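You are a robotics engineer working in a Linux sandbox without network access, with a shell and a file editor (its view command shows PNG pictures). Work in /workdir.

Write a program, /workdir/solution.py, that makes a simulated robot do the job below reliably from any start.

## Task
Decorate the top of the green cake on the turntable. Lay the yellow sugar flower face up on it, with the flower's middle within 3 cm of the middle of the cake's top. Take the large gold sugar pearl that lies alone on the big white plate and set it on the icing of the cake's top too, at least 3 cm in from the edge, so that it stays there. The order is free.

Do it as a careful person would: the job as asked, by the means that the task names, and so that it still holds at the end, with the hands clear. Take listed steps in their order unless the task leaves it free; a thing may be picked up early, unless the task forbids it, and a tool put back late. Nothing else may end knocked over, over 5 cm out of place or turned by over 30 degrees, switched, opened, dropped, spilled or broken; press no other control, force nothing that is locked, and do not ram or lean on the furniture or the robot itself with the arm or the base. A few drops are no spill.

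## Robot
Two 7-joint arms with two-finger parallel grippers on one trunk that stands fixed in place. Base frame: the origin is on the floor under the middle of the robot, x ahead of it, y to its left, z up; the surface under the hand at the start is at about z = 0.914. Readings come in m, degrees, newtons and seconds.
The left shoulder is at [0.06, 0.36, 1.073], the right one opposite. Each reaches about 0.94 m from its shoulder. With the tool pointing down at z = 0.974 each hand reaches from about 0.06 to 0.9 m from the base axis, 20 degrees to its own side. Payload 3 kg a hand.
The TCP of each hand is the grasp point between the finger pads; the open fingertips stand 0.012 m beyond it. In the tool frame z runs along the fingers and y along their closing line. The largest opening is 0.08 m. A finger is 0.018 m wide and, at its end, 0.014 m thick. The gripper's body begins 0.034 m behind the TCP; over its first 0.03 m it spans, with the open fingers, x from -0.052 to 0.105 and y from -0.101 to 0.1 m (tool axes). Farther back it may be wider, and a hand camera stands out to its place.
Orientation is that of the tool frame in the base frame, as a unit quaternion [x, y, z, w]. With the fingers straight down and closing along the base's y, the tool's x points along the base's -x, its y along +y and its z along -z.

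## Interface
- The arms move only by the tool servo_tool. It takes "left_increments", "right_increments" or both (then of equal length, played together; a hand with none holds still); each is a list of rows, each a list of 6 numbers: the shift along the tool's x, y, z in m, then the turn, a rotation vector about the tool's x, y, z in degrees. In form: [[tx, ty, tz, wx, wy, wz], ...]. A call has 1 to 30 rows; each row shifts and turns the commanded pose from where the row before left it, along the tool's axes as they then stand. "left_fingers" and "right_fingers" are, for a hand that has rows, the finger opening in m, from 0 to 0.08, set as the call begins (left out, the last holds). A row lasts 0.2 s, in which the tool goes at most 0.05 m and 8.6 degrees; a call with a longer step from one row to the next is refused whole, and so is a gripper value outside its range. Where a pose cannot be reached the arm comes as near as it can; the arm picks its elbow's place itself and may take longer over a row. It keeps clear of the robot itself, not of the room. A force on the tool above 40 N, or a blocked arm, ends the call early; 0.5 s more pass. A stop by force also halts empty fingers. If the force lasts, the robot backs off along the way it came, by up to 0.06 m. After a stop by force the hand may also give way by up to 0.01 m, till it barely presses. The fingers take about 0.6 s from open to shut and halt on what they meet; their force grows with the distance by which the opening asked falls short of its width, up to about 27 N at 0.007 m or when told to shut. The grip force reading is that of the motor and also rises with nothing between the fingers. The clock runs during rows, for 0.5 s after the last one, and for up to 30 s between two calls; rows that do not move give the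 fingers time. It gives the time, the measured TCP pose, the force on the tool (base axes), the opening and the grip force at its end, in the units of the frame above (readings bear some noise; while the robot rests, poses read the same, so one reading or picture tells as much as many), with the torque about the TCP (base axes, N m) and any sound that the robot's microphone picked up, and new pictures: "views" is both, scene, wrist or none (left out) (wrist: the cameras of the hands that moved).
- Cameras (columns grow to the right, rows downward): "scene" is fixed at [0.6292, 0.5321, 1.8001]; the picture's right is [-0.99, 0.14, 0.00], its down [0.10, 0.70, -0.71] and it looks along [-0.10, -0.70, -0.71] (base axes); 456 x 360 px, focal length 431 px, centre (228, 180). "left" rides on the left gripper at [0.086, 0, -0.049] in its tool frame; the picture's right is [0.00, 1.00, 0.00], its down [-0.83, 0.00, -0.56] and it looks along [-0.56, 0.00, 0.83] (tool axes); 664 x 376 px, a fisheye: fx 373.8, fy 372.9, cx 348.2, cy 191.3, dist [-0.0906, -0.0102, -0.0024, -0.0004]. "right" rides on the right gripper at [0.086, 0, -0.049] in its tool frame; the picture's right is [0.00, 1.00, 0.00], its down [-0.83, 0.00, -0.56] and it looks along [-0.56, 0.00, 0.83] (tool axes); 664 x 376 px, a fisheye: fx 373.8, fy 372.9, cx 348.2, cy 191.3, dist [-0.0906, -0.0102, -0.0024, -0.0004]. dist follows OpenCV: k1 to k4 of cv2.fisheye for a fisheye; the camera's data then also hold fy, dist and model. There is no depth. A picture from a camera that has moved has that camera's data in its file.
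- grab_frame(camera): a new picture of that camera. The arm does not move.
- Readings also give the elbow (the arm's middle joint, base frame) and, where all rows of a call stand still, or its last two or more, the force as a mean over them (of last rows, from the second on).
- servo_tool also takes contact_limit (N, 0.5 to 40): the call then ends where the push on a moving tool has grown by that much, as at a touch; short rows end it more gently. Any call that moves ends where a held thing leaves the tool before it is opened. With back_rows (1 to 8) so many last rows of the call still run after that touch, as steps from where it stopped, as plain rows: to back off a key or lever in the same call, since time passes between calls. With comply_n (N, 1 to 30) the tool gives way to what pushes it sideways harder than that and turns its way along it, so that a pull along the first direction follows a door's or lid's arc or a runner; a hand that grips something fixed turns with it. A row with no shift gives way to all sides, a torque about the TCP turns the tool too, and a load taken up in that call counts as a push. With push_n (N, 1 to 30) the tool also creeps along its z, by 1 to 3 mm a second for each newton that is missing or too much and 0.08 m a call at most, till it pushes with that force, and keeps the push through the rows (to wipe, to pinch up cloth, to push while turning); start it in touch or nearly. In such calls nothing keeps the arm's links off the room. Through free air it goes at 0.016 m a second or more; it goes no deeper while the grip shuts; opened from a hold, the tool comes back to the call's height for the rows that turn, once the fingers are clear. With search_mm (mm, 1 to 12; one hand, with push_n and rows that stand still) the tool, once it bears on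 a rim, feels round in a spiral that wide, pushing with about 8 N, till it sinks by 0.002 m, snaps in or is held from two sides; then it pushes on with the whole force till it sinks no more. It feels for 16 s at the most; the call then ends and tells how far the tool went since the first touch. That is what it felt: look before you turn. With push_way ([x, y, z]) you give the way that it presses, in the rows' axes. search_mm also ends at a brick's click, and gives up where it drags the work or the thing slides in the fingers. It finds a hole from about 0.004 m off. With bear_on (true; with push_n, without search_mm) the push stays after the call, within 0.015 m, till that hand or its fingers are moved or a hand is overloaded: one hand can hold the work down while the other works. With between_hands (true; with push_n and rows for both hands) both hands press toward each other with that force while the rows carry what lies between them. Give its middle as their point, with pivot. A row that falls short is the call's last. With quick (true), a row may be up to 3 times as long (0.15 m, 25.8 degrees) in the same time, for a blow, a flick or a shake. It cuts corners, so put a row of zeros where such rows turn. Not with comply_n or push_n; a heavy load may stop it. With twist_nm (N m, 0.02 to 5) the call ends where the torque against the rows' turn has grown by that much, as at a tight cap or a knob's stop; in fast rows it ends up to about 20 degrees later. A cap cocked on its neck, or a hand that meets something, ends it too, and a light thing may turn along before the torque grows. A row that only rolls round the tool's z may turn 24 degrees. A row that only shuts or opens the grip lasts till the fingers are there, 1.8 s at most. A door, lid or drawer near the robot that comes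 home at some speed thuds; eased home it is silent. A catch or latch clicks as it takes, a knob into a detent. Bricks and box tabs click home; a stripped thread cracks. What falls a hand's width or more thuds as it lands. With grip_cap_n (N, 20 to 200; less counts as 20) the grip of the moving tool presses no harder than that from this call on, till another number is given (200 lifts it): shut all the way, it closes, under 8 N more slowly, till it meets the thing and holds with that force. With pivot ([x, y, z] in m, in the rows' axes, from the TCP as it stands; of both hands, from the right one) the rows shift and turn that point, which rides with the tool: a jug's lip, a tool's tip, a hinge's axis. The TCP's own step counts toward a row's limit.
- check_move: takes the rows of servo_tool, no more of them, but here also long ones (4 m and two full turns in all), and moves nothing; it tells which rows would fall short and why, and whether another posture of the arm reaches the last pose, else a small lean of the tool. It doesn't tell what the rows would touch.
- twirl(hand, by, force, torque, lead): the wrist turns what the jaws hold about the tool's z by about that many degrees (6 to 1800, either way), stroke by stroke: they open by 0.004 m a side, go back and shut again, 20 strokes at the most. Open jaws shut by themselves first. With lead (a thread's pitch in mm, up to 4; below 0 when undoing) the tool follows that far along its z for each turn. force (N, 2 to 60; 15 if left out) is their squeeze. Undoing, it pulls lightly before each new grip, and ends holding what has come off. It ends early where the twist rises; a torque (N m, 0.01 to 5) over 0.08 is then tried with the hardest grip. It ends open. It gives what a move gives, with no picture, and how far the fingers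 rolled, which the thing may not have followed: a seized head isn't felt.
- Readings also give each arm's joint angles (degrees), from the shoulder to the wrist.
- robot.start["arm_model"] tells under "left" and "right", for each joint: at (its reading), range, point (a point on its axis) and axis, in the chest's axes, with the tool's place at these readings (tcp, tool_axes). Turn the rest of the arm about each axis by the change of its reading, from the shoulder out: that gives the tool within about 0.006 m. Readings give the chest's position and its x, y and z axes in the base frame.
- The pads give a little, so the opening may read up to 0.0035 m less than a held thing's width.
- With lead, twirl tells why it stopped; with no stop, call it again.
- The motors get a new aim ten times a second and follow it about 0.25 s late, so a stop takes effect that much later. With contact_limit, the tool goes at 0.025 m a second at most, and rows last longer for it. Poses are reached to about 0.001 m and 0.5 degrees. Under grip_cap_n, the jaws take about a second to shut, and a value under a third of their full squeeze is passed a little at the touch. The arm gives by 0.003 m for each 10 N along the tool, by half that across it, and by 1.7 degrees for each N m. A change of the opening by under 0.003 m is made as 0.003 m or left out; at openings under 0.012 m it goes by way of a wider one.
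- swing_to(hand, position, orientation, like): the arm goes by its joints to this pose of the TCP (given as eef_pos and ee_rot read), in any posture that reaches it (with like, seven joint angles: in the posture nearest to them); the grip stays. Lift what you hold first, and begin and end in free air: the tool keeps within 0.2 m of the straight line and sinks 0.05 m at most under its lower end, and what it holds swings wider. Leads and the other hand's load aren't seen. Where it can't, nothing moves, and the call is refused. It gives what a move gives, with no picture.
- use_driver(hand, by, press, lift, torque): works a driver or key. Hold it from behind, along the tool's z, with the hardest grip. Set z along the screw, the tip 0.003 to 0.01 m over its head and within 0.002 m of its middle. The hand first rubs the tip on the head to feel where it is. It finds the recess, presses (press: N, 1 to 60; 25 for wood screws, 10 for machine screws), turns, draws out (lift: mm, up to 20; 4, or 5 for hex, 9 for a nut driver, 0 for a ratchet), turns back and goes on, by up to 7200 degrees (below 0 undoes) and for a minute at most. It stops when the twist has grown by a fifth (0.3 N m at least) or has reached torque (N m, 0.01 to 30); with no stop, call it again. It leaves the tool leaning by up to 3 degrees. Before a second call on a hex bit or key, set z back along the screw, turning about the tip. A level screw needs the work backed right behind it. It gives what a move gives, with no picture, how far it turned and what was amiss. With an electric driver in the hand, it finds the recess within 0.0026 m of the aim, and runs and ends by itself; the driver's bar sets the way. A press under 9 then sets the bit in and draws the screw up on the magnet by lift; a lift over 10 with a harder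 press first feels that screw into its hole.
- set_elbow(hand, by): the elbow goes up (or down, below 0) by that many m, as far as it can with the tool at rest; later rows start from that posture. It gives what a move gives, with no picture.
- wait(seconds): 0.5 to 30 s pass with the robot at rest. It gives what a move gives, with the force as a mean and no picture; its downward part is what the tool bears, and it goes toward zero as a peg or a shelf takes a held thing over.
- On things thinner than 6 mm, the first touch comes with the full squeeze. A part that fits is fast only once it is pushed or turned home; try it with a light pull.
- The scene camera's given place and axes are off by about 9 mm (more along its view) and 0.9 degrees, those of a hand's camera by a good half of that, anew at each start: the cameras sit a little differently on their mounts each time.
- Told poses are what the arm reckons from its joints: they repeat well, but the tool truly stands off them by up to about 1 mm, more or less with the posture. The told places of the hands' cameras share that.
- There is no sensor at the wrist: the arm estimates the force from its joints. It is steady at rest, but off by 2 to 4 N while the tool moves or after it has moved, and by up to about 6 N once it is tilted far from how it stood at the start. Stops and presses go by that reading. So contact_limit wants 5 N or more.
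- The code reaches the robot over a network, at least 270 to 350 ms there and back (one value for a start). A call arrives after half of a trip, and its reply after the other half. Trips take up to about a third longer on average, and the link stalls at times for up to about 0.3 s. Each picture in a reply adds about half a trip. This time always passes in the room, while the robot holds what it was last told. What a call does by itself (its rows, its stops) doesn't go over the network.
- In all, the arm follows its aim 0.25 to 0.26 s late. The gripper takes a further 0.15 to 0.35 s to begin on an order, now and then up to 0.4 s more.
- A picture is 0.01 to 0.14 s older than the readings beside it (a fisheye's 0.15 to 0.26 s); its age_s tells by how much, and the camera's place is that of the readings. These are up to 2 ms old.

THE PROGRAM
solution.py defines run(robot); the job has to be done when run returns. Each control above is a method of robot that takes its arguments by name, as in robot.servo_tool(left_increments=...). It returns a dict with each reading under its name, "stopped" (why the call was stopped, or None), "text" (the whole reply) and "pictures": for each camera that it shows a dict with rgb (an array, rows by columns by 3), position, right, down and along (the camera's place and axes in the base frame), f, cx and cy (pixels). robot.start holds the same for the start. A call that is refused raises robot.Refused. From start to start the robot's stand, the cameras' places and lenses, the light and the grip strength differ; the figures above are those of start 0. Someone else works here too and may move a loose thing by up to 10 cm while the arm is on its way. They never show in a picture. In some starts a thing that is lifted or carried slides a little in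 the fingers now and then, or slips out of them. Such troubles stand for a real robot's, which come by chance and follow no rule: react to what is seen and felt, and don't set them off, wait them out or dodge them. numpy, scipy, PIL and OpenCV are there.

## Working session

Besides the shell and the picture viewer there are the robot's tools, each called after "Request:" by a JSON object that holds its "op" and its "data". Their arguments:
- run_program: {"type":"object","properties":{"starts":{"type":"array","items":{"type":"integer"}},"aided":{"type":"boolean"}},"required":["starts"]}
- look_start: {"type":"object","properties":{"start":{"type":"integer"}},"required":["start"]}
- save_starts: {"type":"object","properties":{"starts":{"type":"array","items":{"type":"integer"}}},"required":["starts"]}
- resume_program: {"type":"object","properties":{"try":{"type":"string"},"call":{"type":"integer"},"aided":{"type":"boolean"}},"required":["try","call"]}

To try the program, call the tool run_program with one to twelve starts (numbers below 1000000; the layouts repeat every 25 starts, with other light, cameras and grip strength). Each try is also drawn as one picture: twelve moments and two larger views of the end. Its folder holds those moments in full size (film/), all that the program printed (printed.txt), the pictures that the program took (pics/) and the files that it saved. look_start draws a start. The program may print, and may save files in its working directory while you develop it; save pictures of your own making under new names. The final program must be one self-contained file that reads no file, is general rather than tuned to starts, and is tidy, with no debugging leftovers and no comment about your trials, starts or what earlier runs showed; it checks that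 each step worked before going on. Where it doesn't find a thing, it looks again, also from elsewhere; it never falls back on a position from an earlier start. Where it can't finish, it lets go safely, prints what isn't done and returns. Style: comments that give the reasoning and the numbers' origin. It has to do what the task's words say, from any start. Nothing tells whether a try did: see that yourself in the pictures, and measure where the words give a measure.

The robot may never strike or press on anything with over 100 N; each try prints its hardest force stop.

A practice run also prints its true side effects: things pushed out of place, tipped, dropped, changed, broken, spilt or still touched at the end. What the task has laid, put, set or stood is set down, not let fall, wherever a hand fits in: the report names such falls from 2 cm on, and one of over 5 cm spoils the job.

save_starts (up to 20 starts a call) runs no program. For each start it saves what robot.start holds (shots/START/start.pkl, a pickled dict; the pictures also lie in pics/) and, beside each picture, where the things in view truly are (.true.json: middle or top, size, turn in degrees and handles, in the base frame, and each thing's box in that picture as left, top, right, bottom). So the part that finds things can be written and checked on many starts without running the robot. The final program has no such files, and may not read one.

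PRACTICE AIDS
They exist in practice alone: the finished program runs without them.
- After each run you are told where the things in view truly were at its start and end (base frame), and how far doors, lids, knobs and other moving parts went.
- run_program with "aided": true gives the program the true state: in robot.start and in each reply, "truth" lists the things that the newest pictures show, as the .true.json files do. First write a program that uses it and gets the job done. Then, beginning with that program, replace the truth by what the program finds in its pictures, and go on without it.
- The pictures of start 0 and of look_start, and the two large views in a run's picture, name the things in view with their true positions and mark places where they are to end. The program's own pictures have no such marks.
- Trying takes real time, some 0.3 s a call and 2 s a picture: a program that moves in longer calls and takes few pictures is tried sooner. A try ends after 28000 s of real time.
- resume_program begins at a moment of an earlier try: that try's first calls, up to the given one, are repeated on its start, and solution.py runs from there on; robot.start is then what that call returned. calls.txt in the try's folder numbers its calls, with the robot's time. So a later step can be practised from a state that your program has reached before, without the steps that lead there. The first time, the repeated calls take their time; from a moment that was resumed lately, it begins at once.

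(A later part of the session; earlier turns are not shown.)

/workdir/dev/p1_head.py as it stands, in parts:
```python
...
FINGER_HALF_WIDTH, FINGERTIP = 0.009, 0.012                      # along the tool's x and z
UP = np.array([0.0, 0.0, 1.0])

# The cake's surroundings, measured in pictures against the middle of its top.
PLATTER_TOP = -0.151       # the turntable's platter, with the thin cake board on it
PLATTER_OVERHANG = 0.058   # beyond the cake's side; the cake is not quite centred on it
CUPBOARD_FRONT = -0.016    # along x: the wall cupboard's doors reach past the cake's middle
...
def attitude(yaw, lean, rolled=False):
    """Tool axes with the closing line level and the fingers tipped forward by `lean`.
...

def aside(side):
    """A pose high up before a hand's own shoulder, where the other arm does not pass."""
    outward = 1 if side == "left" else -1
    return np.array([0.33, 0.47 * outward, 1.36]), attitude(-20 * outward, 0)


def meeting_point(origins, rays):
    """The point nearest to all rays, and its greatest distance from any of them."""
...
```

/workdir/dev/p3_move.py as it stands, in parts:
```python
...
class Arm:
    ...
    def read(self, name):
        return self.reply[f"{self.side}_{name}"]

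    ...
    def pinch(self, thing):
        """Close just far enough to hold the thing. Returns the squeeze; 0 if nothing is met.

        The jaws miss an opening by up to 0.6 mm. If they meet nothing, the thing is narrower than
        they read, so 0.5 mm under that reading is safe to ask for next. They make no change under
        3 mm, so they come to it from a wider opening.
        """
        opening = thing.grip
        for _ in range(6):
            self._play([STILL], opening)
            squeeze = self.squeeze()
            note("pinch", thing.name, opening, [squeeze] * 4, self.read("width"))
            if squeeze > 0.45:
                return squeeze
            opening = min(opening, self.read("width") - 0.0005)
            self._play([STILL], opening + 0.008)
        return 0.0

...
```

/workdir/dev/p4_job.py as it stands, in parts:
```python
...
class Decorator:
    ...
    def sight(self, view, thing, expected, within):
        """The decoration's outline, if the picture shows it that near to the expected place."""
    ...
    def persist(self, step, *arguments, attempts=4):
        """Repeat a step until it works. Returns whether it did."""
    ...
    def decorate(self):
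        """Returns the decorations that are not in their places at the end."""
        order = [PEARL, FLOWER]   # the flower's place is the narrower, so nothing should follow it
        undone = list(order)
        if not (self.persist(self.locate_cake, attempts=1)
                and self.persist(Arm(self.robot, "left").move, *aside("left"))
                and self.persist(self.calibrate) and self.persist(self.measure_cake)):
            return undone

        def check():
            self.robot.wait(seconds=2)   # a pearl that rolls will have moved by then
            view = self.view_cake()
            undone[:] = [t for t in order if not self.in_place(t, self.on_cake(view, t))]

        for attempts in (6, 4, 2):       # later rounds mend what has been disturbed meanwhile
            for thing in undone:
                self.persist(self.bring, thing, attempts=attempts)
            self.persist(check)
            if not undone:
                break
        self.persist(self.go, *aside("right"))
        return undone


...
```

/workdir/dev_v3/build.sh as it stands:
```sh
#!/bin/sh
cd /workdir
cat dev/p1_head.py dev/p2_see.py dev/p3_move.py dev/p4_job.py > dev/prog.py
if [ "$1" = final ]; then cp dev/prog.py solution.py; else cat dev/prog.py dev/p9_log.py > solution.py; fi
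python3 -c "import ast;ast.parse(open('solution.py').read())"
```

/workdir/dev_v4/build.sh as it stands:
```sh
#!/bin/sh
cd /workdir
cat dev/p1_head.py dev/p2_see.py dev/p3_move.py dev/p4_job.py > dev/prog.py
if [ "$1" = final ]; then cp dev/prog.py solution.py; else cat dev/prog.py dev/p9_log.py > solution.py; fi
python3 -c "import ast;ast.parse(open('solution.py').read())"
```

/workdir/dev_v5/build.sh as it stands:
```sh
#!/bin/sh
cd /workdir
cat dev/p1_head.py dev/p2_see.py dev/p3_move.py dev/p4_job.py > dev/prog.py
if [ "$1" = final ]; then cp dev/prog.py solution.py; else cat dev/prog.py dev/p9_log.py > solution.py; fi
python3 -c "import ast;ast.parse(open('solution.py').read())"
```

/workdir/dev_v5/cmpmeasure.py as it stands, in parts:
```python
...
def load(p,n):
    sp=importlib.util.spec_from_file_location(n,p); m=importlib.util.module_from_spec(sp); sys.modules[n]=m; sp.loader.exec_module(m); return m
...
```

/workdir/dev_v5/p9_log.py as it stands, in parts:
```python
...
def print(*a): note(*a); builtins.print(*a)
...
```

Request:
{"op": "run_program", "data": {"starts": [2,8,9,17], "aided": true}}

```text
start 2: the program ran to its end; ended at 690 s after 547 calls; force stops 0; side effects: none; picture: runs/027_start2/film.png
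truly, at the start (base frame, m): yellow sugar flower middle [0.54, -0.05, 0.918], turned -90.0 degrees; cake top top [0.835, -0.097, 1.197], turned -90.0 degrees; large gold pearl middle [0.51, 0.16, 0.927], turned -90.0 degrees
truly, at the end (base frame, m): yellow sugar flower middle [0.539, -0.036, 0.918], turned -87.0 degrees; cake top top [0.835, -0.097, 1.197], turned -90.0 degrees; large gold pearl middle [0.51, 0.16, 0.927], turned -90.0 degrees; small paint bowl middle [0.678, 0.079, 0.937], turned -90.0 degrees; side plate middle [0.51, 0.16, 0.924], turned -90.0 degrees; pink icing comb middle [0.63, -0.2, 0.915], turned -90.0 degrees; cake turntable middle [0.831, -0.105, 0.968], turned -90.0 degrees; turntable platter middle [0.831, -0.105, 1.037], turned to 0.0 degrees (shut 0.0, open 360.0); cake board middle [0.832, -0.099, 1.045], turned -90.0 degrees; wooden paint brush bristles middle [0.762, 0.18, 0.918], turned to 0.3 degrees (shut 0.0, open 55.0); green cake middle [0.835, -0.097, 1.122], turned -90.0 degrees; wide black brush bristles middle [0.62, 0.299, 0.92], turned to 0.4 degrees (shut 0.0, open 55.0); fine red brush bristles middle [0.652, 0.316, 0.917], turned to 0.3 degrees (shut 0.0, open 55.0); wooden paint brush middle [0.841, 0.214, 0.918], turned -156.0 degrees; wide black brush middle [0.614, 0.388, 0.919], turned -86.0 degrees; white pearl dish middle [0.665, -0.44, 0.924], turned -90.0 degrees
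truly, parts that move: wide black brush bristles turns from 0 (shut) to 55 (open) degrees: 0.4 at the start, 0.4 to 0.4 on the way, 0.4 at the end; turntable platter turns from 0 (shut) to 360 (open) degrees: 0 at the start, 0 to 0 on the way, 0 at the end; wooden paint brush bristles turns from 0 (shut) to 55 (open) degrees: 0.3 at the start, 0.3 to 0.3 on the way, 0.3 at the end; top tool cabinet drawer slides from 0 (shut) to 475 (open) mm: 0 at the start, 0 to 0 on the way, 0 at the end; fine red brush bristles turns from 0 (shut) to 55 (open) degrees: 0.3 at the start, 0.3 to 0.3 on the way, 0.3 at the end; third wall cupboard cupboard door turns from 0 (shut) to 94 (open) degrees: 0 at the start, 0 to 0 on the way, 0 at the end
0[31.3:1.1] 0[31.7:1.0] 0[32.6:0.0 32.6:0.1 32.6:0.1 32.6:0.1 32.6:0.1 32.6:0.1] 8[31.7:0.1 31.7:0.1 31.7:0.1 31.7:0.1 31.7:0.1 31.7:0.1] 0[32.6:0.1 32.6:0.1 32.6:0.1 32.6:0.1 32.6:0.0 32.6:0.1] 14[31.7:0.0 31.7:0.1 31.7:0.1 31.7:0.1 31.7:0.1 31.7:0.1] 0[32.6:0.1 32.6:0.1 32.6:0.1 32.6:0.0 32.6:0.1 32.6:0.1] 18[31.7:0.1 31.7:0.0 31.7:0.1 31.7:0.1 31.7:0.1 31.7:0.1] 0[32.6:0.0 32.6:0.1 32.6:0.1 32.6:0.1 32.6:0.1 32.6:0.1] 8[31.7:0.4 31.7:0.5] 0[31.9:0.4 30.2:4.2] 0[31.5:0.8]

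start 8: the program ran to its end; ended at 675 s after 550 calls; force stops 0; side effects: none; picture: runs/027_start8/film.png
truly, at the start (base frame, m): yellow sugar flower middle [0.49, -0.1, 0.918], turned -90.0 degrees; cake top top [0.785, -0.146, 1.197], turned -90.0 degrees
truly, at the end (base frame, m): yellow sugar flower middle [0.49, -0.101, 0.918], turned -89.0 degrees; cake top top [0.785, -0.146, 1.197], turned -90.0 degrees; large gold pearl middle [0.46, 0.11, 0.927], turned -90.0 degrees; pink icing comb middle [0.58, -0.25, 0.915], turned -90.0 degrees; small paint bowl middle [0.628, 0.03, 0.937], turned -90.0 degrees; side plate middle [0.46, 0.11, 0.924], turned -90.0 degrees; cake turntable middle [0.781, -0.155, 0.968], turned -90.0 degrees; turntable platter middle [0.781, -0.155, 1.037], turned to 0.0 degrees (shut 0.0, open 360.0); cake board middle [0.782, -0.149, 1.045], turned -90.0 degrees; green cake middle [0.785, -0.146, 1.122], turned -90.0 degrees; wide black brush bristles middle [0.57, 0.249, 0.92], turned to 0.4 degrees (shut 0.0, open 55.0); fine red brush bristles middle [0.602, 0.266, 0.917], turned to 0.3 degrees (shut 0.0, open 55.0); wooden paint brush middle [0.791, 0.164, 0.918], turned -156.0 degrees; white pearl dish middle [0.615, -0.49, 0.924], turned -90.0 degrees; small gold pearl middle [0.625, -0.503, 0.922], turned -90.0 degrees; small gold pearl middle [0.606, -0.514, 0.922], turned -90.0 degrees
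truly, parts that move: wide black brush bristles turns from 0 (shut) to 55 (open) degrees: 0.4 at the start, 0.4 to 0.4 on the way, 0.4 at the end; turntable platter turns from 0 (shut) to 360 (open) degrees: 0 at the start, 0 to 0 on the way, 0 at the end; wooden paint brush bristles turns from 0 (shut) to 55 (open) degrees: 0.3 at the start, 0.3 to 0.3 on the way, 0.3 at the end; fine red brush bristles turns from 0 (shut) to 55 (open) degrees: 0.3 at the start, 0.3 to 0.3 on the way, 0.3 at the end; top tool cabinet drawer slides from 0 (shut) to 475 (open) mm: 0 at the start, 0 to 0 on the way, 0 at the end; third wall cupboard cupboard door turns from 0 (shut) to 94 (open) degrees: 0 at the start, 0 to 0 on the way, 0 at the end
0[31.5:0.8] 0[31.7:0.3 30.4:3.2] 0[32.5:0.1 32.5:0.1 32.5:0.1 32.5:0.1 32.5:0.1 32.5:0.1] 8[31.7:0.1 31.7:0.2 31.7:0.1 31.7:0.1 31.7:0.1 31.7:0.1] 0[32.5:0.1 32.0:0.6] 14[30.9:0.0 30.9:0.0 30.9:0.0 30.9:0.0 30.9:0.1 30.9:0.1] 0[33.0:0.1 33.0:0.1 33.0:0.1 33.0:0.1 33.0:0.1 33.0:0.1] 18[30.9:0.1 30.9:0.1 30.9:0.1 30.9:0.1 30.9:0.1 30.9:0.1] 0[33.0:0.1 33.0:0.1 33.0:0.1 33.0:0.1 33.0:0.1 33.0:0.1] 8[31.2:1.1] 0[31.7:0.7] 0[31.7:0.6]

start 9: the program ran to its end; ended at 589 s after 471 calls; force stops 0; side effects: none; picture: runs/027_start9/film.png
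truly, at the start (base frame, m): yellow sugar flower middle [0.54, -0.1, 0.918], turned -90.0 degrees; cake top top [0.835, -0.146, 1.197], turned -90.0 degrees; large gold pearl middle [0.51, 0.11, 0.927], turned -90.0 degrees
truly, at the end (base frame, m): yellow sugar flower middle [0.532, -0.048, 0.918], turned -89.0 degrees; large gold pearl middle [0.51, 0.11, 0.927], turned -90.0 degrees; side plate middle [0.51, 0.11, 0.924], turned -90.0 degrees; small paint bowl middle [0.678, 0.03, 0.937], turned -90.0 degrees; pink icing comb middle [0.63, -0.25, 0.915], turned -90.0 degrees; wooden paint brush bristles middle [0.762, 0.13, 0.918], turned to 0.3 degrees (shut 0.0, open 55.0); wide black brush bristles middle [0.62, 0.249, 0.92], turned to 0.4 degrees (shut 0.0, open 55.0); cake turntable middle [0.831, -0.155, 0.968], turned -90.0 degrees; turntable platter middle [0.831, -0.155, 1.037], turned to 0.0 degrees (shut 0.0, open 360.0); cake board middle [0.832, -0.149, 1.045], turned -90.0 degrees; fine red brush bristles middle [0.652, 0.266, 0.917], turned to 0.3 degrees (shut 0.0, open 55.0); green cake middle [0.835, -0.146, 1.122], turned -90.0 degrees; wooden paint brush middle [0.841, 0.164, 0.918], turned -156.0 degrees; wide black brush middle [0.614, 0.339, 0.919], turned -86.0 degrees; fine red brush middle [0.656, 0.348, 0.917], turned -93.0 degrees
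truly, parts that move: wide black brush bristles turns from 0 (shut) to 55 (open) degrees: 0.4 at the start, 0.4 to 0.4 on the way, 0.4 at the end; turntable platter turns from 0 (shut) to 360 (open) degrees: 0 at the start, 0 to 0 on the way, 0 at the end; wooden paint brush bristles turns from 0 (shut) to 55 (open) degrees: 0.3 at the start, 0.3 to 0.3 on the way, 0.3 at the end; fine red brush bristles turns from 0 (shut) to 55 (open) degrees: 0.3 at the start, 0.3 to 0.3 on the way, 0.3 at the end; top tool cabinet drawer slides from 0 (shut) to 475 (open) mm: 0 at the start, 0 to 0 on the way, 0 at the end; third wall cupboard cupboard door turns from 0 (shut) to 94 (open) degrees: 0 at the start, 0 to 0 on the way, 0 at the end
0[31.2:1.1] 0[32.2:0.1 31.6:1.1] 8[31.6:0.3 31.0:1.0] 0[33.0:0.0 32.0:0.1 32.0:0.0 32.0:0.0 32.0:0.1 32.0:0.1] 14[31.0:0.1 30.4:1.2] 0[32.4:0.1 32.4:0.1 32.4:0.1 32.4:0.1 32.4:0.1 32.4:0.1] 18[31.4:0.1 31.4:0.0 31.4:0.1 31.4:0.1 31.4:0.1 31.4:0.1] 0[32.4:0.1 32.4:0.1 32.4:0.1 32.4:0.0 32.4:0.1 32.4:0.1] 8[31.6:0.5] 0[31.6:0.5] 0[30.0:4.3]

start 17: the program ran to its end; ended at 581 s after 464 calls; force stops 0; side effects: none; picture: runs/027_start17/film.png
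truly, at the start (base frame, m): yellow sugar flower middle [0.54, -0.05, 0.918], turned -90.0 degrees; cake top top [0.835, -0.097, 1.197], turned -90.0 degrees; large gold pearl middle [0.51, 0.16, 0.927], turned -90.0 degrees
truly, at the end (base frame, m): yellow sugar flower middle [0.541, -0.056, 0.918], turned -88.0 degrees; cake top top [0.835, -0.097, 1.197], turned -90.0 degrees; large gold pearl middle [0.51, 0.16, 0.927], turned -90.0 degrees; pink icing comb middle [0.63, -0.2, 0.915], turned -90.0 degrees; small paint bowl middle [0.678, 0.079, 0.937], turned -90.0 degrees; side plate middle [0.51, 0.16, 0.924], turned -90.0 degrees; cake turntable middle [0.831, -0.105, 0.968], turned -90.0 degrees; turntable platter middle [0.831, -0.105, 1.037], turned to 0.0 degrees (shut 0.0, open 360.0); cake board middle [0.832, -0.099, 1.045], turned -90.0 degrees; green cake middle [0.835, -0.097, 1.122], turned -90.0 degrees; wide black brush bristles middle [0.62, 0.299, 0.92], turned to 0.4 degrees (shut 0.0, open 55.0); fine red brush bristles middle [0.652, 0.316, 0.917], turned to 0.3 degrees (shut 0.0, open 55.0); white pearl dish middle [0.665, -0.44, 0.924], turned -90.0 degrees; wooden paint brush middle [0.841, 0.214, 0.918], turned -156.0 degrees; small gold pearl middle [0.687, -0.459, 0.922], turned -90.0 degrees
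truly, parts that move: wide black brush bristles turns from 0 (shut) to 55 (open) degrees: 0.4 at the start, 0.4 to 0.4 on the way, 0.4 at the end; wooden paint brush bristles turns from 0 (shut) to 55 (open) degrees: 0.3 at the start, 0.3 to 0.3 on the way, 0.3 at the end; turntable platter turns from 0 (shut) to 360 (open) degrees: 0 at the start, 0 to 0 on the way, 0 at the end; fine red brush bristles turns from 0 (shut) to 55 (open) degrees: 0.3 at the start, 0.3 to 0.3 on the way, 0.3 at the end; top tool cabinet drawer slides from 0 (shut) to 475 (open) mm: 0 at the start, 0 to 0 on the way, 0 at the end; third wall cupboard cupboard door turns from 0 (shut) to 94 (open) degrees: 0 at the start, 0 to 0 on the way, 0 at the end
0[31.3:1.2] 0[31.6:0.6] 0[32.6:0.1 32.0:0.6] 8[32.0:0.1 32.0:0.1 32.0:0.1 32.0:0.1 32.0:0.1 32.0:0.1] 0[32.6:0.1 32.0:0.5] 14[30.9:0.1 30.3:1.3] 0[32.3:0.0 32.3:0.1 32.3:0.1 32.3:0.1 32.3:0.0 32.3:0.1] 18[31.3:0.0 30.3:0.4 30.3:2.4] 0[32.0:0.1 31.3:0.7] 8[31.6:0.4 31.6:0.3 31.6:0.0 31.6:0.1 31.6:0.0 31.6:0.1] 0[31.6:0.4 31.3:1.2] 0[31.6:0.9]
```

```bash
cd /workdir && python3 - <<'EOF'
def sub(f, a, b):
    s=open(f).read(); assert s.count(a)==1,(f,a,s.count(a)); open(f,'w').write(s.replace(a,b))
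M='dev/p3_move.py'
sub(M,'''        The jaws miss an opening by up to 0.6 mm. If they meet nothing, the thing is narrower than
        they read, so 0.5 mm under that reading is safe to ask for next. They make no change under
        3 mm, so they come to it from a wider opening.
''','''        The jaws move in steps of about 1 mm and miss an opening by half of that. If they meet
        nothing, the thing is narrower than they read, so 0.6 mm under that reading is safe to ask
        for next. They make no change under 3 mm, so they come to it from a wider opening.
''')
sub(M,'if squeeze > 0.45:','if squeeze > 0.3:')
sub(M,'opening = min(opening, self.read("width") - 0.0005)','opening = min(opening - 0.0002, self.read("width") - 0.0006)')
EOF
sh dev/build.sh
```

```text
(no output)
```

Request:
{"op": "run_program", "data": {"starts": [0,3,5,6,8,9,10,17], "aided": true}}

```text
start 0: the program ran to its end; ended at 174 s after 129 calls; force stops 0; side effects: none; picture: runs/028_start0/film.png
truly, at the start (base frame, m): yellow sugar flower middle [0.54, -0.1, 0.918], turned -90.0 degrees; cake top top [0.835, -0.147, 1.197], turned -90.0 degrees; large gold pearl middle [0.51, 0.11, 0.927], turned -90.0 degrees
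truly, at the end (base frame, m): yellow sugar flower middle [0.827, -0.153, 1.201], turned -127.0 degrees; cake top top [0.835, -0.146, 1.197], turned -88.0 degrees; large gold pearl middle [0.798, -0.107, 1.204], turned -124.0 degrees
truly, parts that move: wide black brush bristles turns from 0 (shut) to 55 (open) degrees: 0.4 at the start, 0.4 to 0.4 on the way, 0.4 at the end; wooden paint brush bristles turns from 0 (shut) to 55 (open) degrees: 0.3 at the start, 0.3 to 0.3 on the way, 0.3 at the end; turntable platter turns from 0 (shut) to 360 (open) degrees: 0 at the start, -0.2 to 1.9 on the way, 1.9 at the end; top tool cabinet drawer slides from 0 (shut) to 475 (open) mm: 0 at the start, 0 to 0 on the way, 0 at the end; fine red brush bristles turns from 0 (shut) to 55 (open) degrees: 0.3 at the start, 0.3 to 0.3 on the way, 0.3 at the end; third wall cupboard cupboard door turns from 0 (shut) to 94 (open) degrees: 0 at the start, 0 to 0 on the way, 0 at the end
Done: the flower and the pearl lie on the cake.

start 3: the program ran to its end; ended at 187 s after 139 calls; force stops 0; side effects: none; picture: runs/028_start3/film.png
truly, at the start (base frame, m): yellow sugar flower middle [0.54, -0.1, 0.918], turned -90.0 degrees; cake top top [0.835, -0.146, 1.197], turned -90.0 degrees; large gold pearl middle [0.51, 0.11, 0.927], turned -90.0 degrees
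truly, at the end (base frame, m): yellow sugar flower middle [0.823, -0.149, 1.201], turned -90.0 degrees; cake top top [0.835, -0.146, 1.197], turned -90.0 degrees; large gold pearl middle [0.797, -0.106, 1.204], turned -125.0 degrees
truly, parts that move: wide black brush bristles turns from 0 (shut) to 55 (open) degrees: 0.4 at the start, 0.4 to 0.4 on the way, 0.4 at the end; wooden paint brush bristles turns from 0 (shut) to 55 (open) degrees: 0.3 at the start, 0.3 to 0.3 on the way, 0.3 at the end; turntable platter turns from 0 (shut) to 360 (open) degrees: 0 at the start, 0 to 0.5 on the way, 0.4 at the end; fine red brush bristles turns from 0 (shut) to 55 (open) degrees: 0.3 at the start, 0.3 to 0.3 on the way, 0.3 at the end; top tool cabinet drawer slides from 0 (shut) to 475 (open) mm: 0 at the start, 0 to 0 on the way, 0 at the end; third wall cupboard cupboard door turns from 0 (shut) to 94 (open) degrees: 0 at the start, 0 to 0 on the way, 0 at the end
Setback: the flower is no longer where it was.
Done: the flower and the pearl lie on the cake.

start 5: the program ran to its end; ended at 189 s after 141 calls; force stops 0; side effects: none; picture: runs/028_start5/film.png
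truly, at the start (base frame, m): yellow sugar flower middle [0.49, -0.15, 0.918], turned -90.0 degrees; cake top top [0.785, -0.196, 1.197], turned -90.0 degrees; large gold pearl middle [0.46, 0.06, 0.927], turned -90.0 degrees
truly, at the end (base frame, m): yellow sugar flower middle [0.774, -0.201, 1.201], turned -126.0 degrees; cake top top [0.785, -0.196, 1.197], turned -90.0 degrees; large gold pearl middle [0.746, -0.158, 1.204], turned -126.0 degrees
truly, parts that move: wide black brush bristles turns from 0 (shut) to 55 (open) degrees: 0.4 at the start, 0.4 to 0.4 on the way, 0.4 at the end; wooden paint brush bristles turns from 0 (shut) to 55 (open) degrees: 0.3 at the start, 0.3 to 0.3 on the way, 0.3 at the end; turntable platter turns from 0 (shut) to 360 (open) degrees: 0 at the start, 0 to 0.3 on the way, 0.3 at the end; top tool cabinet drawer slides from 0 (shut) to 475 (open) mm: 0 at the start, 0 to 0 on the way, 0 at the end; fine red brush bristles turns from 0 (shut) to 55 (open) degrees: 0.3 at the start, 0.3 to 0.3 on the way, 0.3 at the end; third wall cupboard cupboard door turns from 0 (shut) to 94 (open) degrees: 0 at the start, 0 to 0 on the way, 0 at the end; left base cupboard door turns from 0 (shut) to 108 (open) degrees: 0 at the start, 0 to 0 on the way, 0 at the end
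Setback: the flower is no longer where it was.
Done: the flower and the pearl lie on the cake.

start 6: the program ran to its end; ended at 169 s after 127 calls; force stops 0; side effects: none; picture: runs/028_start6/film.png
truly, at the start (base frame, m): yellow sugar flower middle [0.54, -0.1, 0.918], turned -90.0 degrees; cake top top [0.835, -0.147, 1.197], turned -90.0 degrees; large gold pearl middle [0.51, 0.11, 0.927], turned -90.0 degrees
truly, at the end (base frame, m): yellow sugar flower middle [0.827, -0.151, 1.201], turned -126.0 degrees; cake top top [0.835, -0.147, 1.197], turned -92.0 degrees; large gold pearl middle [0.801, -0.105, 1.204], turned -126.0 degrees
truly, parts that move: wide black brush bristles turns from 0 (shut) to 55 (open) degrees: 0.4 at the start, 0.4 to 0.4 on the way, 0.4 at the end; wooden paint brush bristles turns from 0 (shut) to 55 (open) degrees: 0.3 at the start, 0.3 to 0.3 on the way, 0.3 at the end; turntable platter turns from 0 (shut) to 360 (open) degrees: 0 at the start, -1.9 to 0.1 on the way, -1.8 at the end; top tool cabinet drawer slides from 0 (shut) to 475 (open) mm: 0 at the start, 0 to 0 on the way, 0 at the end; fine red brush bristles turns from 0 (shut) to 55 (open) degrees: 0.3 at the start, 0.3 to 0.3 on the way, 0.3 at the end; third wall cupboard cupboard door turns from 0 (shut) to 94 (open) degrees: 0 at the start, 0 to 0 on the way, 0 at the end
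Done: the flower and the pearl lie on the cake.

start 8: the program ran to its end; ended at 161 s after 127 calls; force stops 0; side effects: none; picture: runs/028_start8/film.png
truly, at the start (base frame, m): yellow sugar flower middle [0.49, -0.1, 0.918], turned -90.0 degrees; cake top top [0.785, -0.146, 1.197], turned -90.0 degrees
truly, at the end (base frame, m): yellow sugar flower middle [0.773, -0.151, 1.201], turned -126.0 degrees; cake top top [0.785, -0.146, 1.197], turned -90.0 degrees; large gold pearl middle [0.746, -0.108, 1.204], turned -129.0 degrees
truly, parts that move: wide black brush bristles turns from 0 (shut) to 55 (open) degrees: 0.4 at the start, 0.4 to 0.4 on the way, 0.4 at the end; turntable platter turns from 0 (shut) to 360 (open) degrees: 0 at the start, 0 to 0 on the way, 0 at the end; wooden paint brush bristles turns from 0 (shut) to 55 (open) degrees: 0.3 at the start, 0.3 to 0.3 on the way, 0.3 at the end; fine red brush bristles turns from 0 (shut) to 55 (open) degrees: 0.3 at the start, 0.3 to 0.3 on the way, 0.3 at the end; top tool cabinet drawer slides from 0 (shut) to 475 (open) mm: 0 at the start, 0 to 0 on the way, 0 at the end; third wall cupboard cupboard door turns from 0 (shut) to 94 (open) degrees: 0 at the start, 0 to 0 on the way, 0 at the end
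Done: the flower and the pearl lie on the cake.

start 9: the program ran to its end; ended at 160 s after 121 calls; force stops 0; side effects: none; picture: runs/028_start9/film.png
truly, at the start (base frame, m): yellow sugar flower middle [0.54, -0.1, 0.918], turned -90.0 degrees; cake top top [0.835, -0.146, 1.197], turned -90.0 degrees; large gold pearl middle [0.51, 0.11, 0.927], turned -90.0 degrees
truly, at the end (base frame, m): yellow sugar flower middle [0.825, -0.151, 1.201], turned -125.0 degrees; cake top top [0.835, -0.146, 1.197], turned -87.0 degrees; large gold pearl middle [0.796, -0.108, 1.204], turned -123.0 degrees
truly, parts that move: wide black brush bristles turns from 0 (shut) to 55 (open) degrees: 0.4 at the start, 0.4 to 0.4 on the way, 0.4 at the end; turntable platter turns from 0 (shut) to 360 (open) degrees: 0 at the start, 0 to 3.3 on the way, 3.3 at the end; wooden paint brush bristles turns from 0 (shut) to 55 (open) degrees: 0.3 at the start, 0.3 to 0.3 on the way, 0.3 at the end; fine red brush bristles turns from 0 (shut) to 55 (open) degrees: 0.3 at the start, 0.3 to 0.3 on the way, 0.3 at the end; top tool cabinet drawer slides from 0 (shut) to 475 (open) mm: 0 at the start, 0 to 0 on the way, 0 at the end; third wall cupboard cupboard door turns from 0 (shut) to 94 (open) degrees: 0 at the start, 0 to 0 on the way, 0 at the end
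Done: the flower and the pearl lie on the cake.

start 10: the program ran to its end; ended at 166 s after 130 calls; force stops 0; side effects: none; picture: runs/028_start10/film.png
truly, at the start (base frame, m): yellow sugar flower middle [0.54, -0.15, 0.918], turned -90.0 degrees; cake top top [0.835, -0.197, 1.197], turned -90.0 degrees; large gold pearl middle [0.51, 0.06, 0.927], turned -90.0 degrees
truly, at the end (base frame, m): yellow sugar flower middle [0.823, -0.201, 1.201], turned -89.0 degrees; cake top top [0.835, -0.197, 1.197], turned -91.0 degrees; large gold pearl middle [0.796, -0.157, 1.204], turned -124.0 degrees
truly, parts that move: wide black brush bristles turns from 0 (shut) to 55 (open) degrees: 0.4 at the start, 0.4 to 0.4 on the way, 0.4 at the end; turntable platter turns from 0 (shut) to 360 (open) degrees: 0 at the start, -0.6 to 0.2 on the way, -0.6 at the end; wooden paint brush bristles turns from 0 (shut) to 55 (open) degrees: 0.3 at the start, 0.3 to 0.3 on the way, 0.3 at the end; top tool cabinet drawer slides from 0 (shut) to 475 (open) mm: 0 at the start, 0 to 0 on the way, 0 at the end; fine red brush bristles turns from 0 (shut) to 55 (open) degrees: 0.3 at the start, 0.3 to 0.3 on the way, 0.3 at the end; third wall cupboard cupboard door turns from 0 (shut) to 94 (open) degrees: 0 at the start, 0 to 0 on the way, 0 at the end
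Done: the flower and the pearl lie on the cake.

start 17: the program ran to its end; ended at 163 s after 125 calls; force stops 0; side effects: none; picture: runs/028_start17/film.png
truly, at the start (base frame, m): yellow sugar flower middle [0.54, -0.05, 0.918], turned -90.0 degrees; cake top top [0.835, -0.097, 1.197], turned -90.0 degrees; large gold pearl middle [0.51, 0.16, 0.927], turned -90.0 degrees
truly, at the end (base frame, m): yellow sugar flower middle [0.826, -0.101, 1.201], turned -125.0 degrees; cake top top [0.835, -0.097, 1.197], turned -90.0 degrees; large gold pearl middle [0.793, -0.058, 1.204], turned -130.0 degrees
truly, parts that move: wide black brush bristles turns from 0 (shut) to 55 (open) degrees: 0.4 at the start, 0.4 to 0.4 on the way, 0.4 at the end; wooden paint brush bristles turns from 0 (shut) to 55 (open) degrees: 0.3 at the start, 0.3 to 0.3 on the way, 0.3 at the end; turntable platter turns from 0 (shut) to 360 (open) degrees: 0 at the start, -0.1 to 0.1 on the way, 0.1 at the end; fine red brush bristles turns from 0 (shut) to 55 (open) degrees: 0.3 at the start, 0.3 to 0.3 on the way, 0.3 at the end; top tool cabinet drawer slides from 0 (shut) to 475 (open) mm: 0 at the start, 0 to 0 on the way, 0 at the end; third wall cupboard cupboard door turns from 0 (shut) to 94 (open) degrees: 0 at the start, 0 to 0 on the way, 0 at the end
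Done: the flower and the pearl lie on the cake.
```

```bash
cd /workdir && for r in runs/028_*; do echo "$r $(grep -E '^cake' $r/log.txt | sed 's/.*top=array(\[\([^]]*\)\]).*radius=np.float64(\(......\).*/\1 \2/') | $(grep -E '^touch|^room|^pinch' $r/log.txt | sed -E 's/np.float64//g' | awk '/^touch/{printf "T%s ",$2} /^room/{printf "R%.3f ",$2} /^pinch/{printf "P%.1f ",substr($4,3)}')"; done; grep -A22 "^room" runs/028_start9/log.txt | head -26 | cut -c1-130
```

```text
runs/028_start0  0.839 , -0.1461,  1.1946 0.1024 | T-0.0 P7.5 R0.027 T2.4 T0.6 P1.1 R0.016 T1.1 
runs/028_start10  0.8346, -0.1963,  1.1962 0.1013 | T1.7 P8.0 R0.027 T1.7 T1.3 P1.1 R0.017 T0.3 
runs/028_start17  0.8372, -0.0973,  1.1965 0.1021 | T1.7 P9.1 R0.027 T4.0 T0.4 P3.9 R0.021 T0.6 
runs/028_start3  0.8331, -0.1454,  1.1951 0.1010 | T0.5 P4.5 R0.027 T1.6 T1.0 P0.8 R0.016 T0.3 
runs/028_start5  0.7855, -0.1967,  1.1965 0.1016 | T0.6 P5.7 R0.026 T2.1 T0.2 P0.6 R0.016 T0.3 
runs/028_start6  0.8398, -0.1467,  1.1945 0.1027 | T0.8 P7.7 R0.027 T4.6 T1.4 P1.2 R0.015 T0.7 
runs/028_start8  0.7874, -0.1468,  1.1987 0.1023 | T-0.8 P6.6 R0.027 T0.2 T-0.0 P0.7 R0.019 T-0.5 
runs/028_start9  0.8354, -0.1464,  1.1944 0.1019 | T1.4 P9.9 R0.027 T2.7 T1.3 P1.0 R0.015 T-0.1 
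room 0.02678837807847683 0.015588336318352436
   .57 r t=73.6 [0.7951, -0.107, 1.2271] F=[3.0, 1.1, -0.5] w=0.0128 g=9.9   [22 37 -4 47 -4 78 20]
   .58 r t=75.2 [0.7969, -0.1065, 1.213] F=[2.8, 1.8, -0.3] w=0.0128 g=10.3   
   .59 r t=76.5 [0.7968, -0.1067, 1.2131] F=[2.8, 1.6, -0.2] w=0.0128 g=10.4   
   .60 r t=77.8 [0.7969, -0.1068, 1.2117] F=[2.1, 1.3, 0.2] w=0.0128 g=9.4   
   .61 r t=79.1 [0.7975, -0.1065, 1.211] F=[2.1, 1.5, 0.5] w=0.0128 g=10.1   
   .62 r t=80.3 [0.7973, -0.1066, 1.2109] F=[2.0, 1.2, 2.3] w=0.0128 g=10.3   
touch 2.7 [-0.2, 0.2, 0.5, 2.3]
   .63 r t=81.5 [0.7972, -0.1066, 1.211] F=[1.9, 1.3, 0.6] w=0.0128 g=10.3   
   .64 r t=82.8 [0.7973, -0.1066, 1.2109] F=[1.8, 1.4, 0.3] w=0.0128 g=9.5   
   .65 r t=84.1 [0.7972, -0.1066, 1.2124] F=[1.0, 1.1, -1.1] w=0.0128 g=10.4   
   .66 r t=85.7 [0.7971, -0.1066, 1.213] F=[1.5, 0.8, -1.8] w=0.0258 g=0.1 0.026000000000000002  
   .67 r t=86.8 [0.7971, -0.1066, 1.2131] F=[1.4, 0.8, -1.8] w=0.0258 g=0.0   
   .68 r t=88.6 [0.7889, -0.1063, 1.2374] F=[3.3, 2.0, 0.1] w=0.0258 g=0.0   [23 36 -4 48 -4 79 20]
   .70 r t=90.6 [0.7099, -0.1464, 1.3304] F=[3.5, 1.4, 0.2] w=0.0258 g=0.0   
   pic 13 right
   TRUTH large gold pearl ([0.798, -0.106, 1.204], -126.0, 5)
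in_place pearl [ 0.7988 -0.1063  1.2014] 0.0543 0.0069
   .73 r t=94.1 [0.4565, 0.0034, 1.2144] F=[3.5, 0.9, 1.1] w=0.0258 g=0.0   [ 35  -4   7 103   0  82  42]
   pic 14 right
   .76 r t=97.0 [0.5121, -0.1113, 1.0362] F=[2.4, 1.7, 0.3] w=0.0258 g=0.1   [ 29  -3   0 127   0  56  -1]
   pic 15 right
   .79 r t=99.7 [0.5273, -0.1085, 0.9661] F=[3.2, 2.5, 1.3] w=0.052 g=0.0 0.052000000000000005  
--
room 0.015039951321874608 0.007122323918777444
   .101 r t=131.3 [0.8213, -0.1511, 1.229] F=[0.7, 1.6, -0.4] w=0.0312 g=0.8   [18 31 -2 60 -7 63 18]
```

View /workdir/runs/028_start9/film.png

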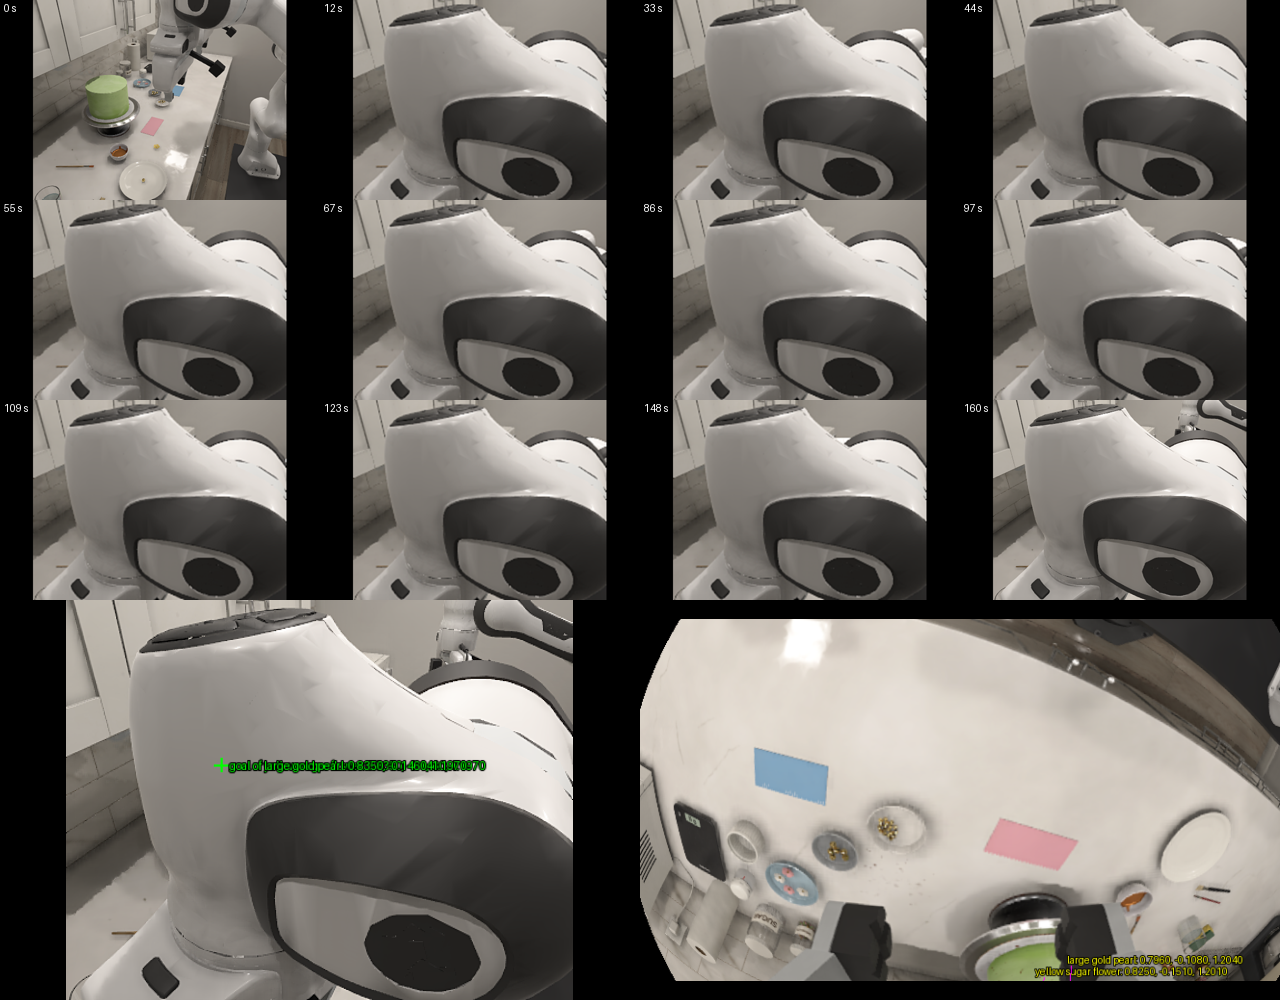

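```bash
cd /workdir && python3 - <<'EOF'
import sys,pickle,numpy as np,cv2
np.set_printoptions(precision=2,suppress=True)
t=[]
for n in range(25):
    s=pickle.load(open(f'shots/{n}/start.pkl','rb')); p=s['pictures']['scene']
    if n<12: print(n,np.array(p['position']),np.array(p['along']),round(p['f']),s['left_eef_pos'])
    if n in (0,1,2,9): t.append(p['rgb'][...,::-1])
L=pickle.load(open('runs/021_start5/log.pkl','rb'))
l=[x for x in L if x[1]=='left'][0][2]['rgb'][::-1,::-1,::-1]
s=pickle.load(open('shots/1/start.pkl','rb'))['pictures']['left']['rgb'][::-1,::-1,::-1]
top=np.hstack(t); bot=np.zeros((376,top.shape[1],3),np.uint8); bot[:,:664]=l; bot[:,664:1328]=s
cv2.imwrite('/tmp/a.png',np.vstack([top,bot]))
EOF
```

```text
0 [0.63 0.53 1.8 ] [-0.1  -0.7  -0.71] 431 [0.3242, 0.0887, 1.4563]
1 [ 0.06 -0.77  2.01] [ 0.45  0.6  -0.66] 494 [0.3124, 0.1232, 1.4784]
2 [0.31 0.55 1.74] [ 0.29 -0.71 -0.64] 351 [0.3172, 0.1119, 1.4427]
3 [0.58 0.5  1.83] [-0.04 -0.65 -0.76] 462 [0.4574, 0.1609, 1.3883]
4 [0.12 0.54 1.64] [ 0.43 -0.74 -0.52] 358 [0.3254, 0.0833, 1.4327]
5 [0.62 0.66 1.6 ] [-0.15 -0.86 -0.49] 435 [0.3949, 0.1123, 1.401]
6 [ 0.74 -0.73  1.68] [-0.19  0.81 -0.55] 494 [0.3972, 0.1072, 1.3882]
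7 [0.3  0.57 1.73] [ 0.22 -0.76 -0.6 ] 368 [0.3242, 0.0902, 1.4564]
8 [0.27 0.66 2.13] [ 0.18 -0.59 -0.79] 494 [0.3233, 0.0903, 1.4547]
9 [0.24 0.6  1.66] [ 0.34 -0.78 -0.53] 369 [0.376, 0.1661, 1.4251]
10 [0.22 0.41 1.79] [ 0.38 -0.64 -0.67] 348 [0.3291, 0.0656, 1.416]
11 [ 0.18 -1.06  1.78] [ 0.31  0.82 -0.48] 494 [0.4733, 0.1033, 1.3575]
```

View /tmp/a.png

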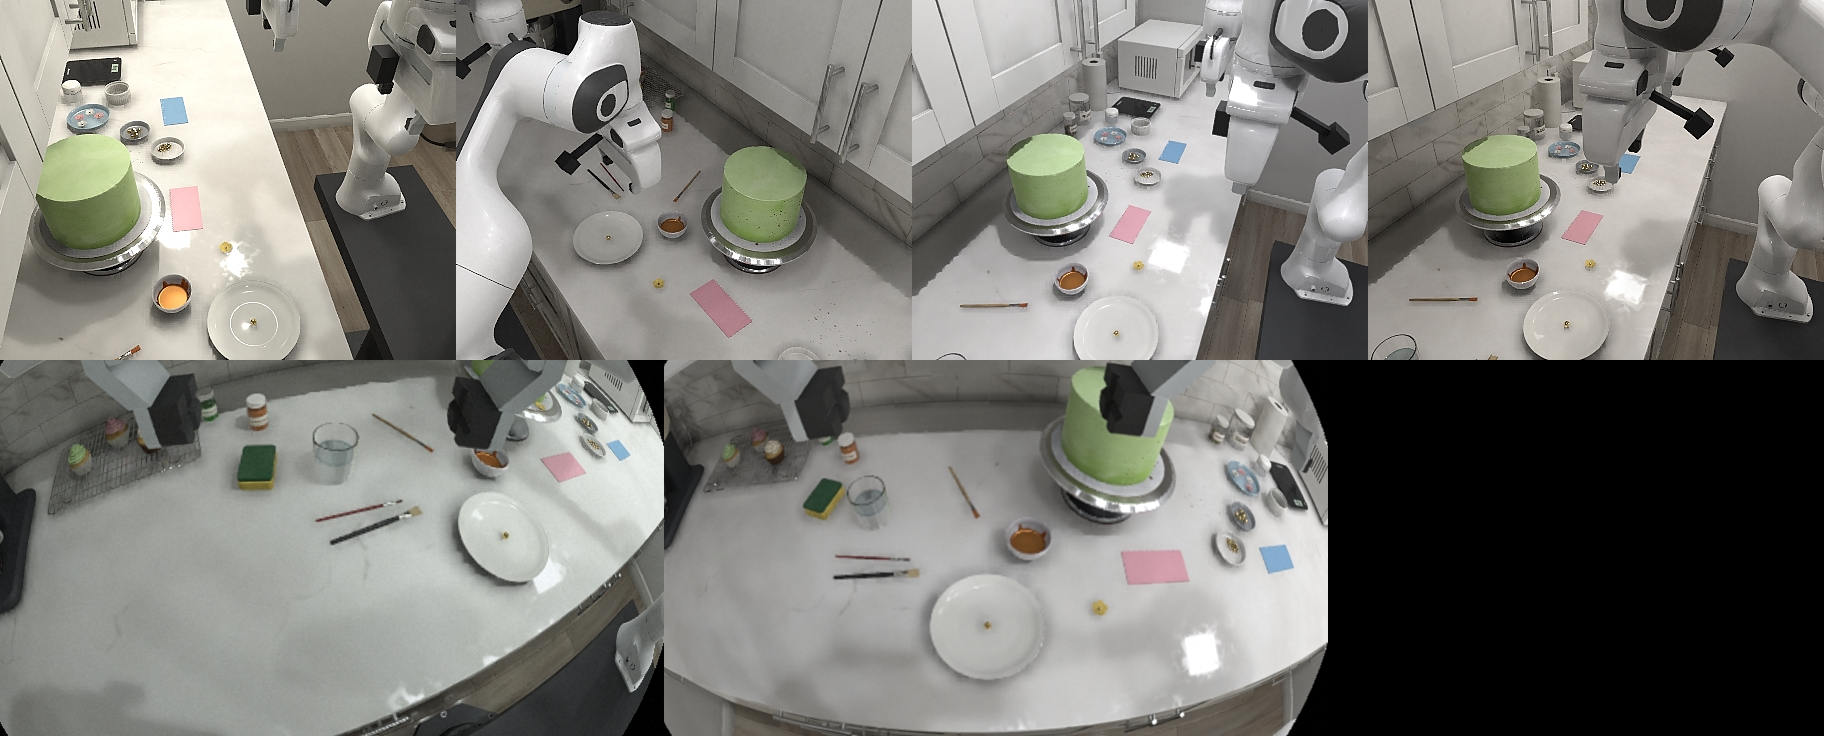

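```bash
cd /workdir && python3 - <<'EOF'
def sub(f, a, b):
    s=open(f).read(); assert s.count(a)==1,(f,a,s.count(a)); open(f,'w').write(s.replace(a,b))
H,S,M,J='dev/p1_head.py','dev/p2_see.py','dev/p3_move.py','dev/p4_job.py'
sub(H,'''def aside(side):
    """A pose high up before a hand's own shoulder, where the other arm does not pass."""
    outward = 1 if side == "left" else -1
    return np.array([0.33, 0.47 * outward, 1.36]), attitude(-20 * outward, 0)


''','')
sub(H,'''UP = np.array([0.0, 0.0, 1.0])
''','''UP = np.array([0.0, 0.0, 1.0])

# Well over the counter's empty left end: out of the right arm's way and the scene camera's sight.
LEFT_HAND_REST = np.array([0.36, 0.66, 1.15])
''')
sub(J,'''.move, *aside("left"))''','''.move, LEFT_HAND_REST)''')
sub(J,'''        undone = list(order)
''','''        undone, rest = list(order), (self.arm.position, self.arm.axes)
''')
sub(J,'''self.persist(self.go, *aside("right"))''','''self.persist(self.go, *rest)''')
EOF
sh dev/build.sh; for s in 0 6 9 17; do grep -A16 "^room" runs/028_start$s/log.txt | grep "^touch" | sed 's/np.float64//g'; done; grep -A16 "^room" runs/028_start9/log.txt | tail -17 | cut -c1-110
```

```text
touch 2.4 [1.4, 1.4, 1.8, 2.8, 3.1, 5.3]
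touch 1.1 [1.6, 1.6, 1.7, 1.5, 1.5, 1.5, 1.9, 4.3]
touch 4.6 [1.5, 2.4, 2.3, 3.6, 4.8]
touch 0.7 [1.3, 1.3, 1.4, 1.0, 0.9, 0.9, 1.1, 2.7, 3.5]
touch 2.7 [-0.2, 0.2, 0.5, 2.3]
touch -0.1 [0.0, 1.0, 0.9, -0.1, -0.2, 0.8, 2.0, 1.3, 1.1]
touch 4.0 [-2.2, -2.2, -2.3, -1.2, -0.9, -0.2]
touch 0.6 [-0.8, -0.8, -1.3, -0.5, -0.5, -0.6, -1.4, -1.5, -0.1, 2.2]
room 0.015039951321874608 0.007122323918777444
   .101 r t=131.3 [0.8213, -0.1511, 1.229] F=[0.7, 1.6, -0.4] w=0.0312 g=0.8   [18 31 -2 60 -7 63 18]
   .102 r t=133.1 [0.8222, -0.151, 1.215] F=[2.3, 2.0, 1.0] w=0.0312 g=1.5   
   .103 r t=134.4 [0.8222, -0.151, 1.2151] F=[2.3, 1.9, 1.0] w=0.0312 g=1.4   
   .104 r t=135.7 [0.8221, -0.151, 1.2141] F=[2.7, 1.4, 0.9] w=0.0312 g=1.5   
   .105 r t=136.9 [0.822, -0.1509, 1.2132] F=[2.6, 0.4, -0.1] w=0.0312 g=1.4   
   .106 r t=138.2 [0.8219, -0.1509, 1.2132] F=[2.6, 0.5, -0.2] w=0.0312 g=0.8   
   .107 r t=139.5 [0.8219, -0.1508, 1.2124] F=[2.8, 0.3, 0.8] w=0.0312 g=0.9   
   .108 r t=140.8 [0.8217, -0.1508, 1.2119] F=[2.3, -0.1, 2.0] w=0.0312 g=1.4   
   .109 r t=142.1 [0.8216, -0.1508, 1.2119] F=[2.7, -0.2, 1.3] w=0.0312 g=1.7   
   .110 r t=143.4 [0.8225, -0.1511, 1.2102] F=[2.9, 0.5, 1.1] w=0.0312 g=1.4   
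touch -0.1 [0.0, 1.0, 0.9, -0.1, -0.2, 0.8, 2.0, 1.3, 1.1]
   .111 r t=145.0 [0.8225, -0.1514, 1.2107] F=[2.5, 1.4, 0.7] w=0.0442 g=0.0 0.044  
   .112 r t=146.1 [0.8225, -0.1513, 1.2107] F=[2.5, 1.4, 0.5] w=0.0442 g=0.0   
   .113 r t=148.0 [0.8115, -0.151, 1.2326] F=[3.7, 1.3, -0.9] w=0.0442 g=0.0   [19 29 -2 63 -7 62 19]
   .115 r t=150.4 [0.7091, -0.1465, 1.3312] F=[2.5, 1.3, 0.0] w=0.0442 g=0.2   [21 14 -1 68 -7 77 20]
   pic 19 right
```

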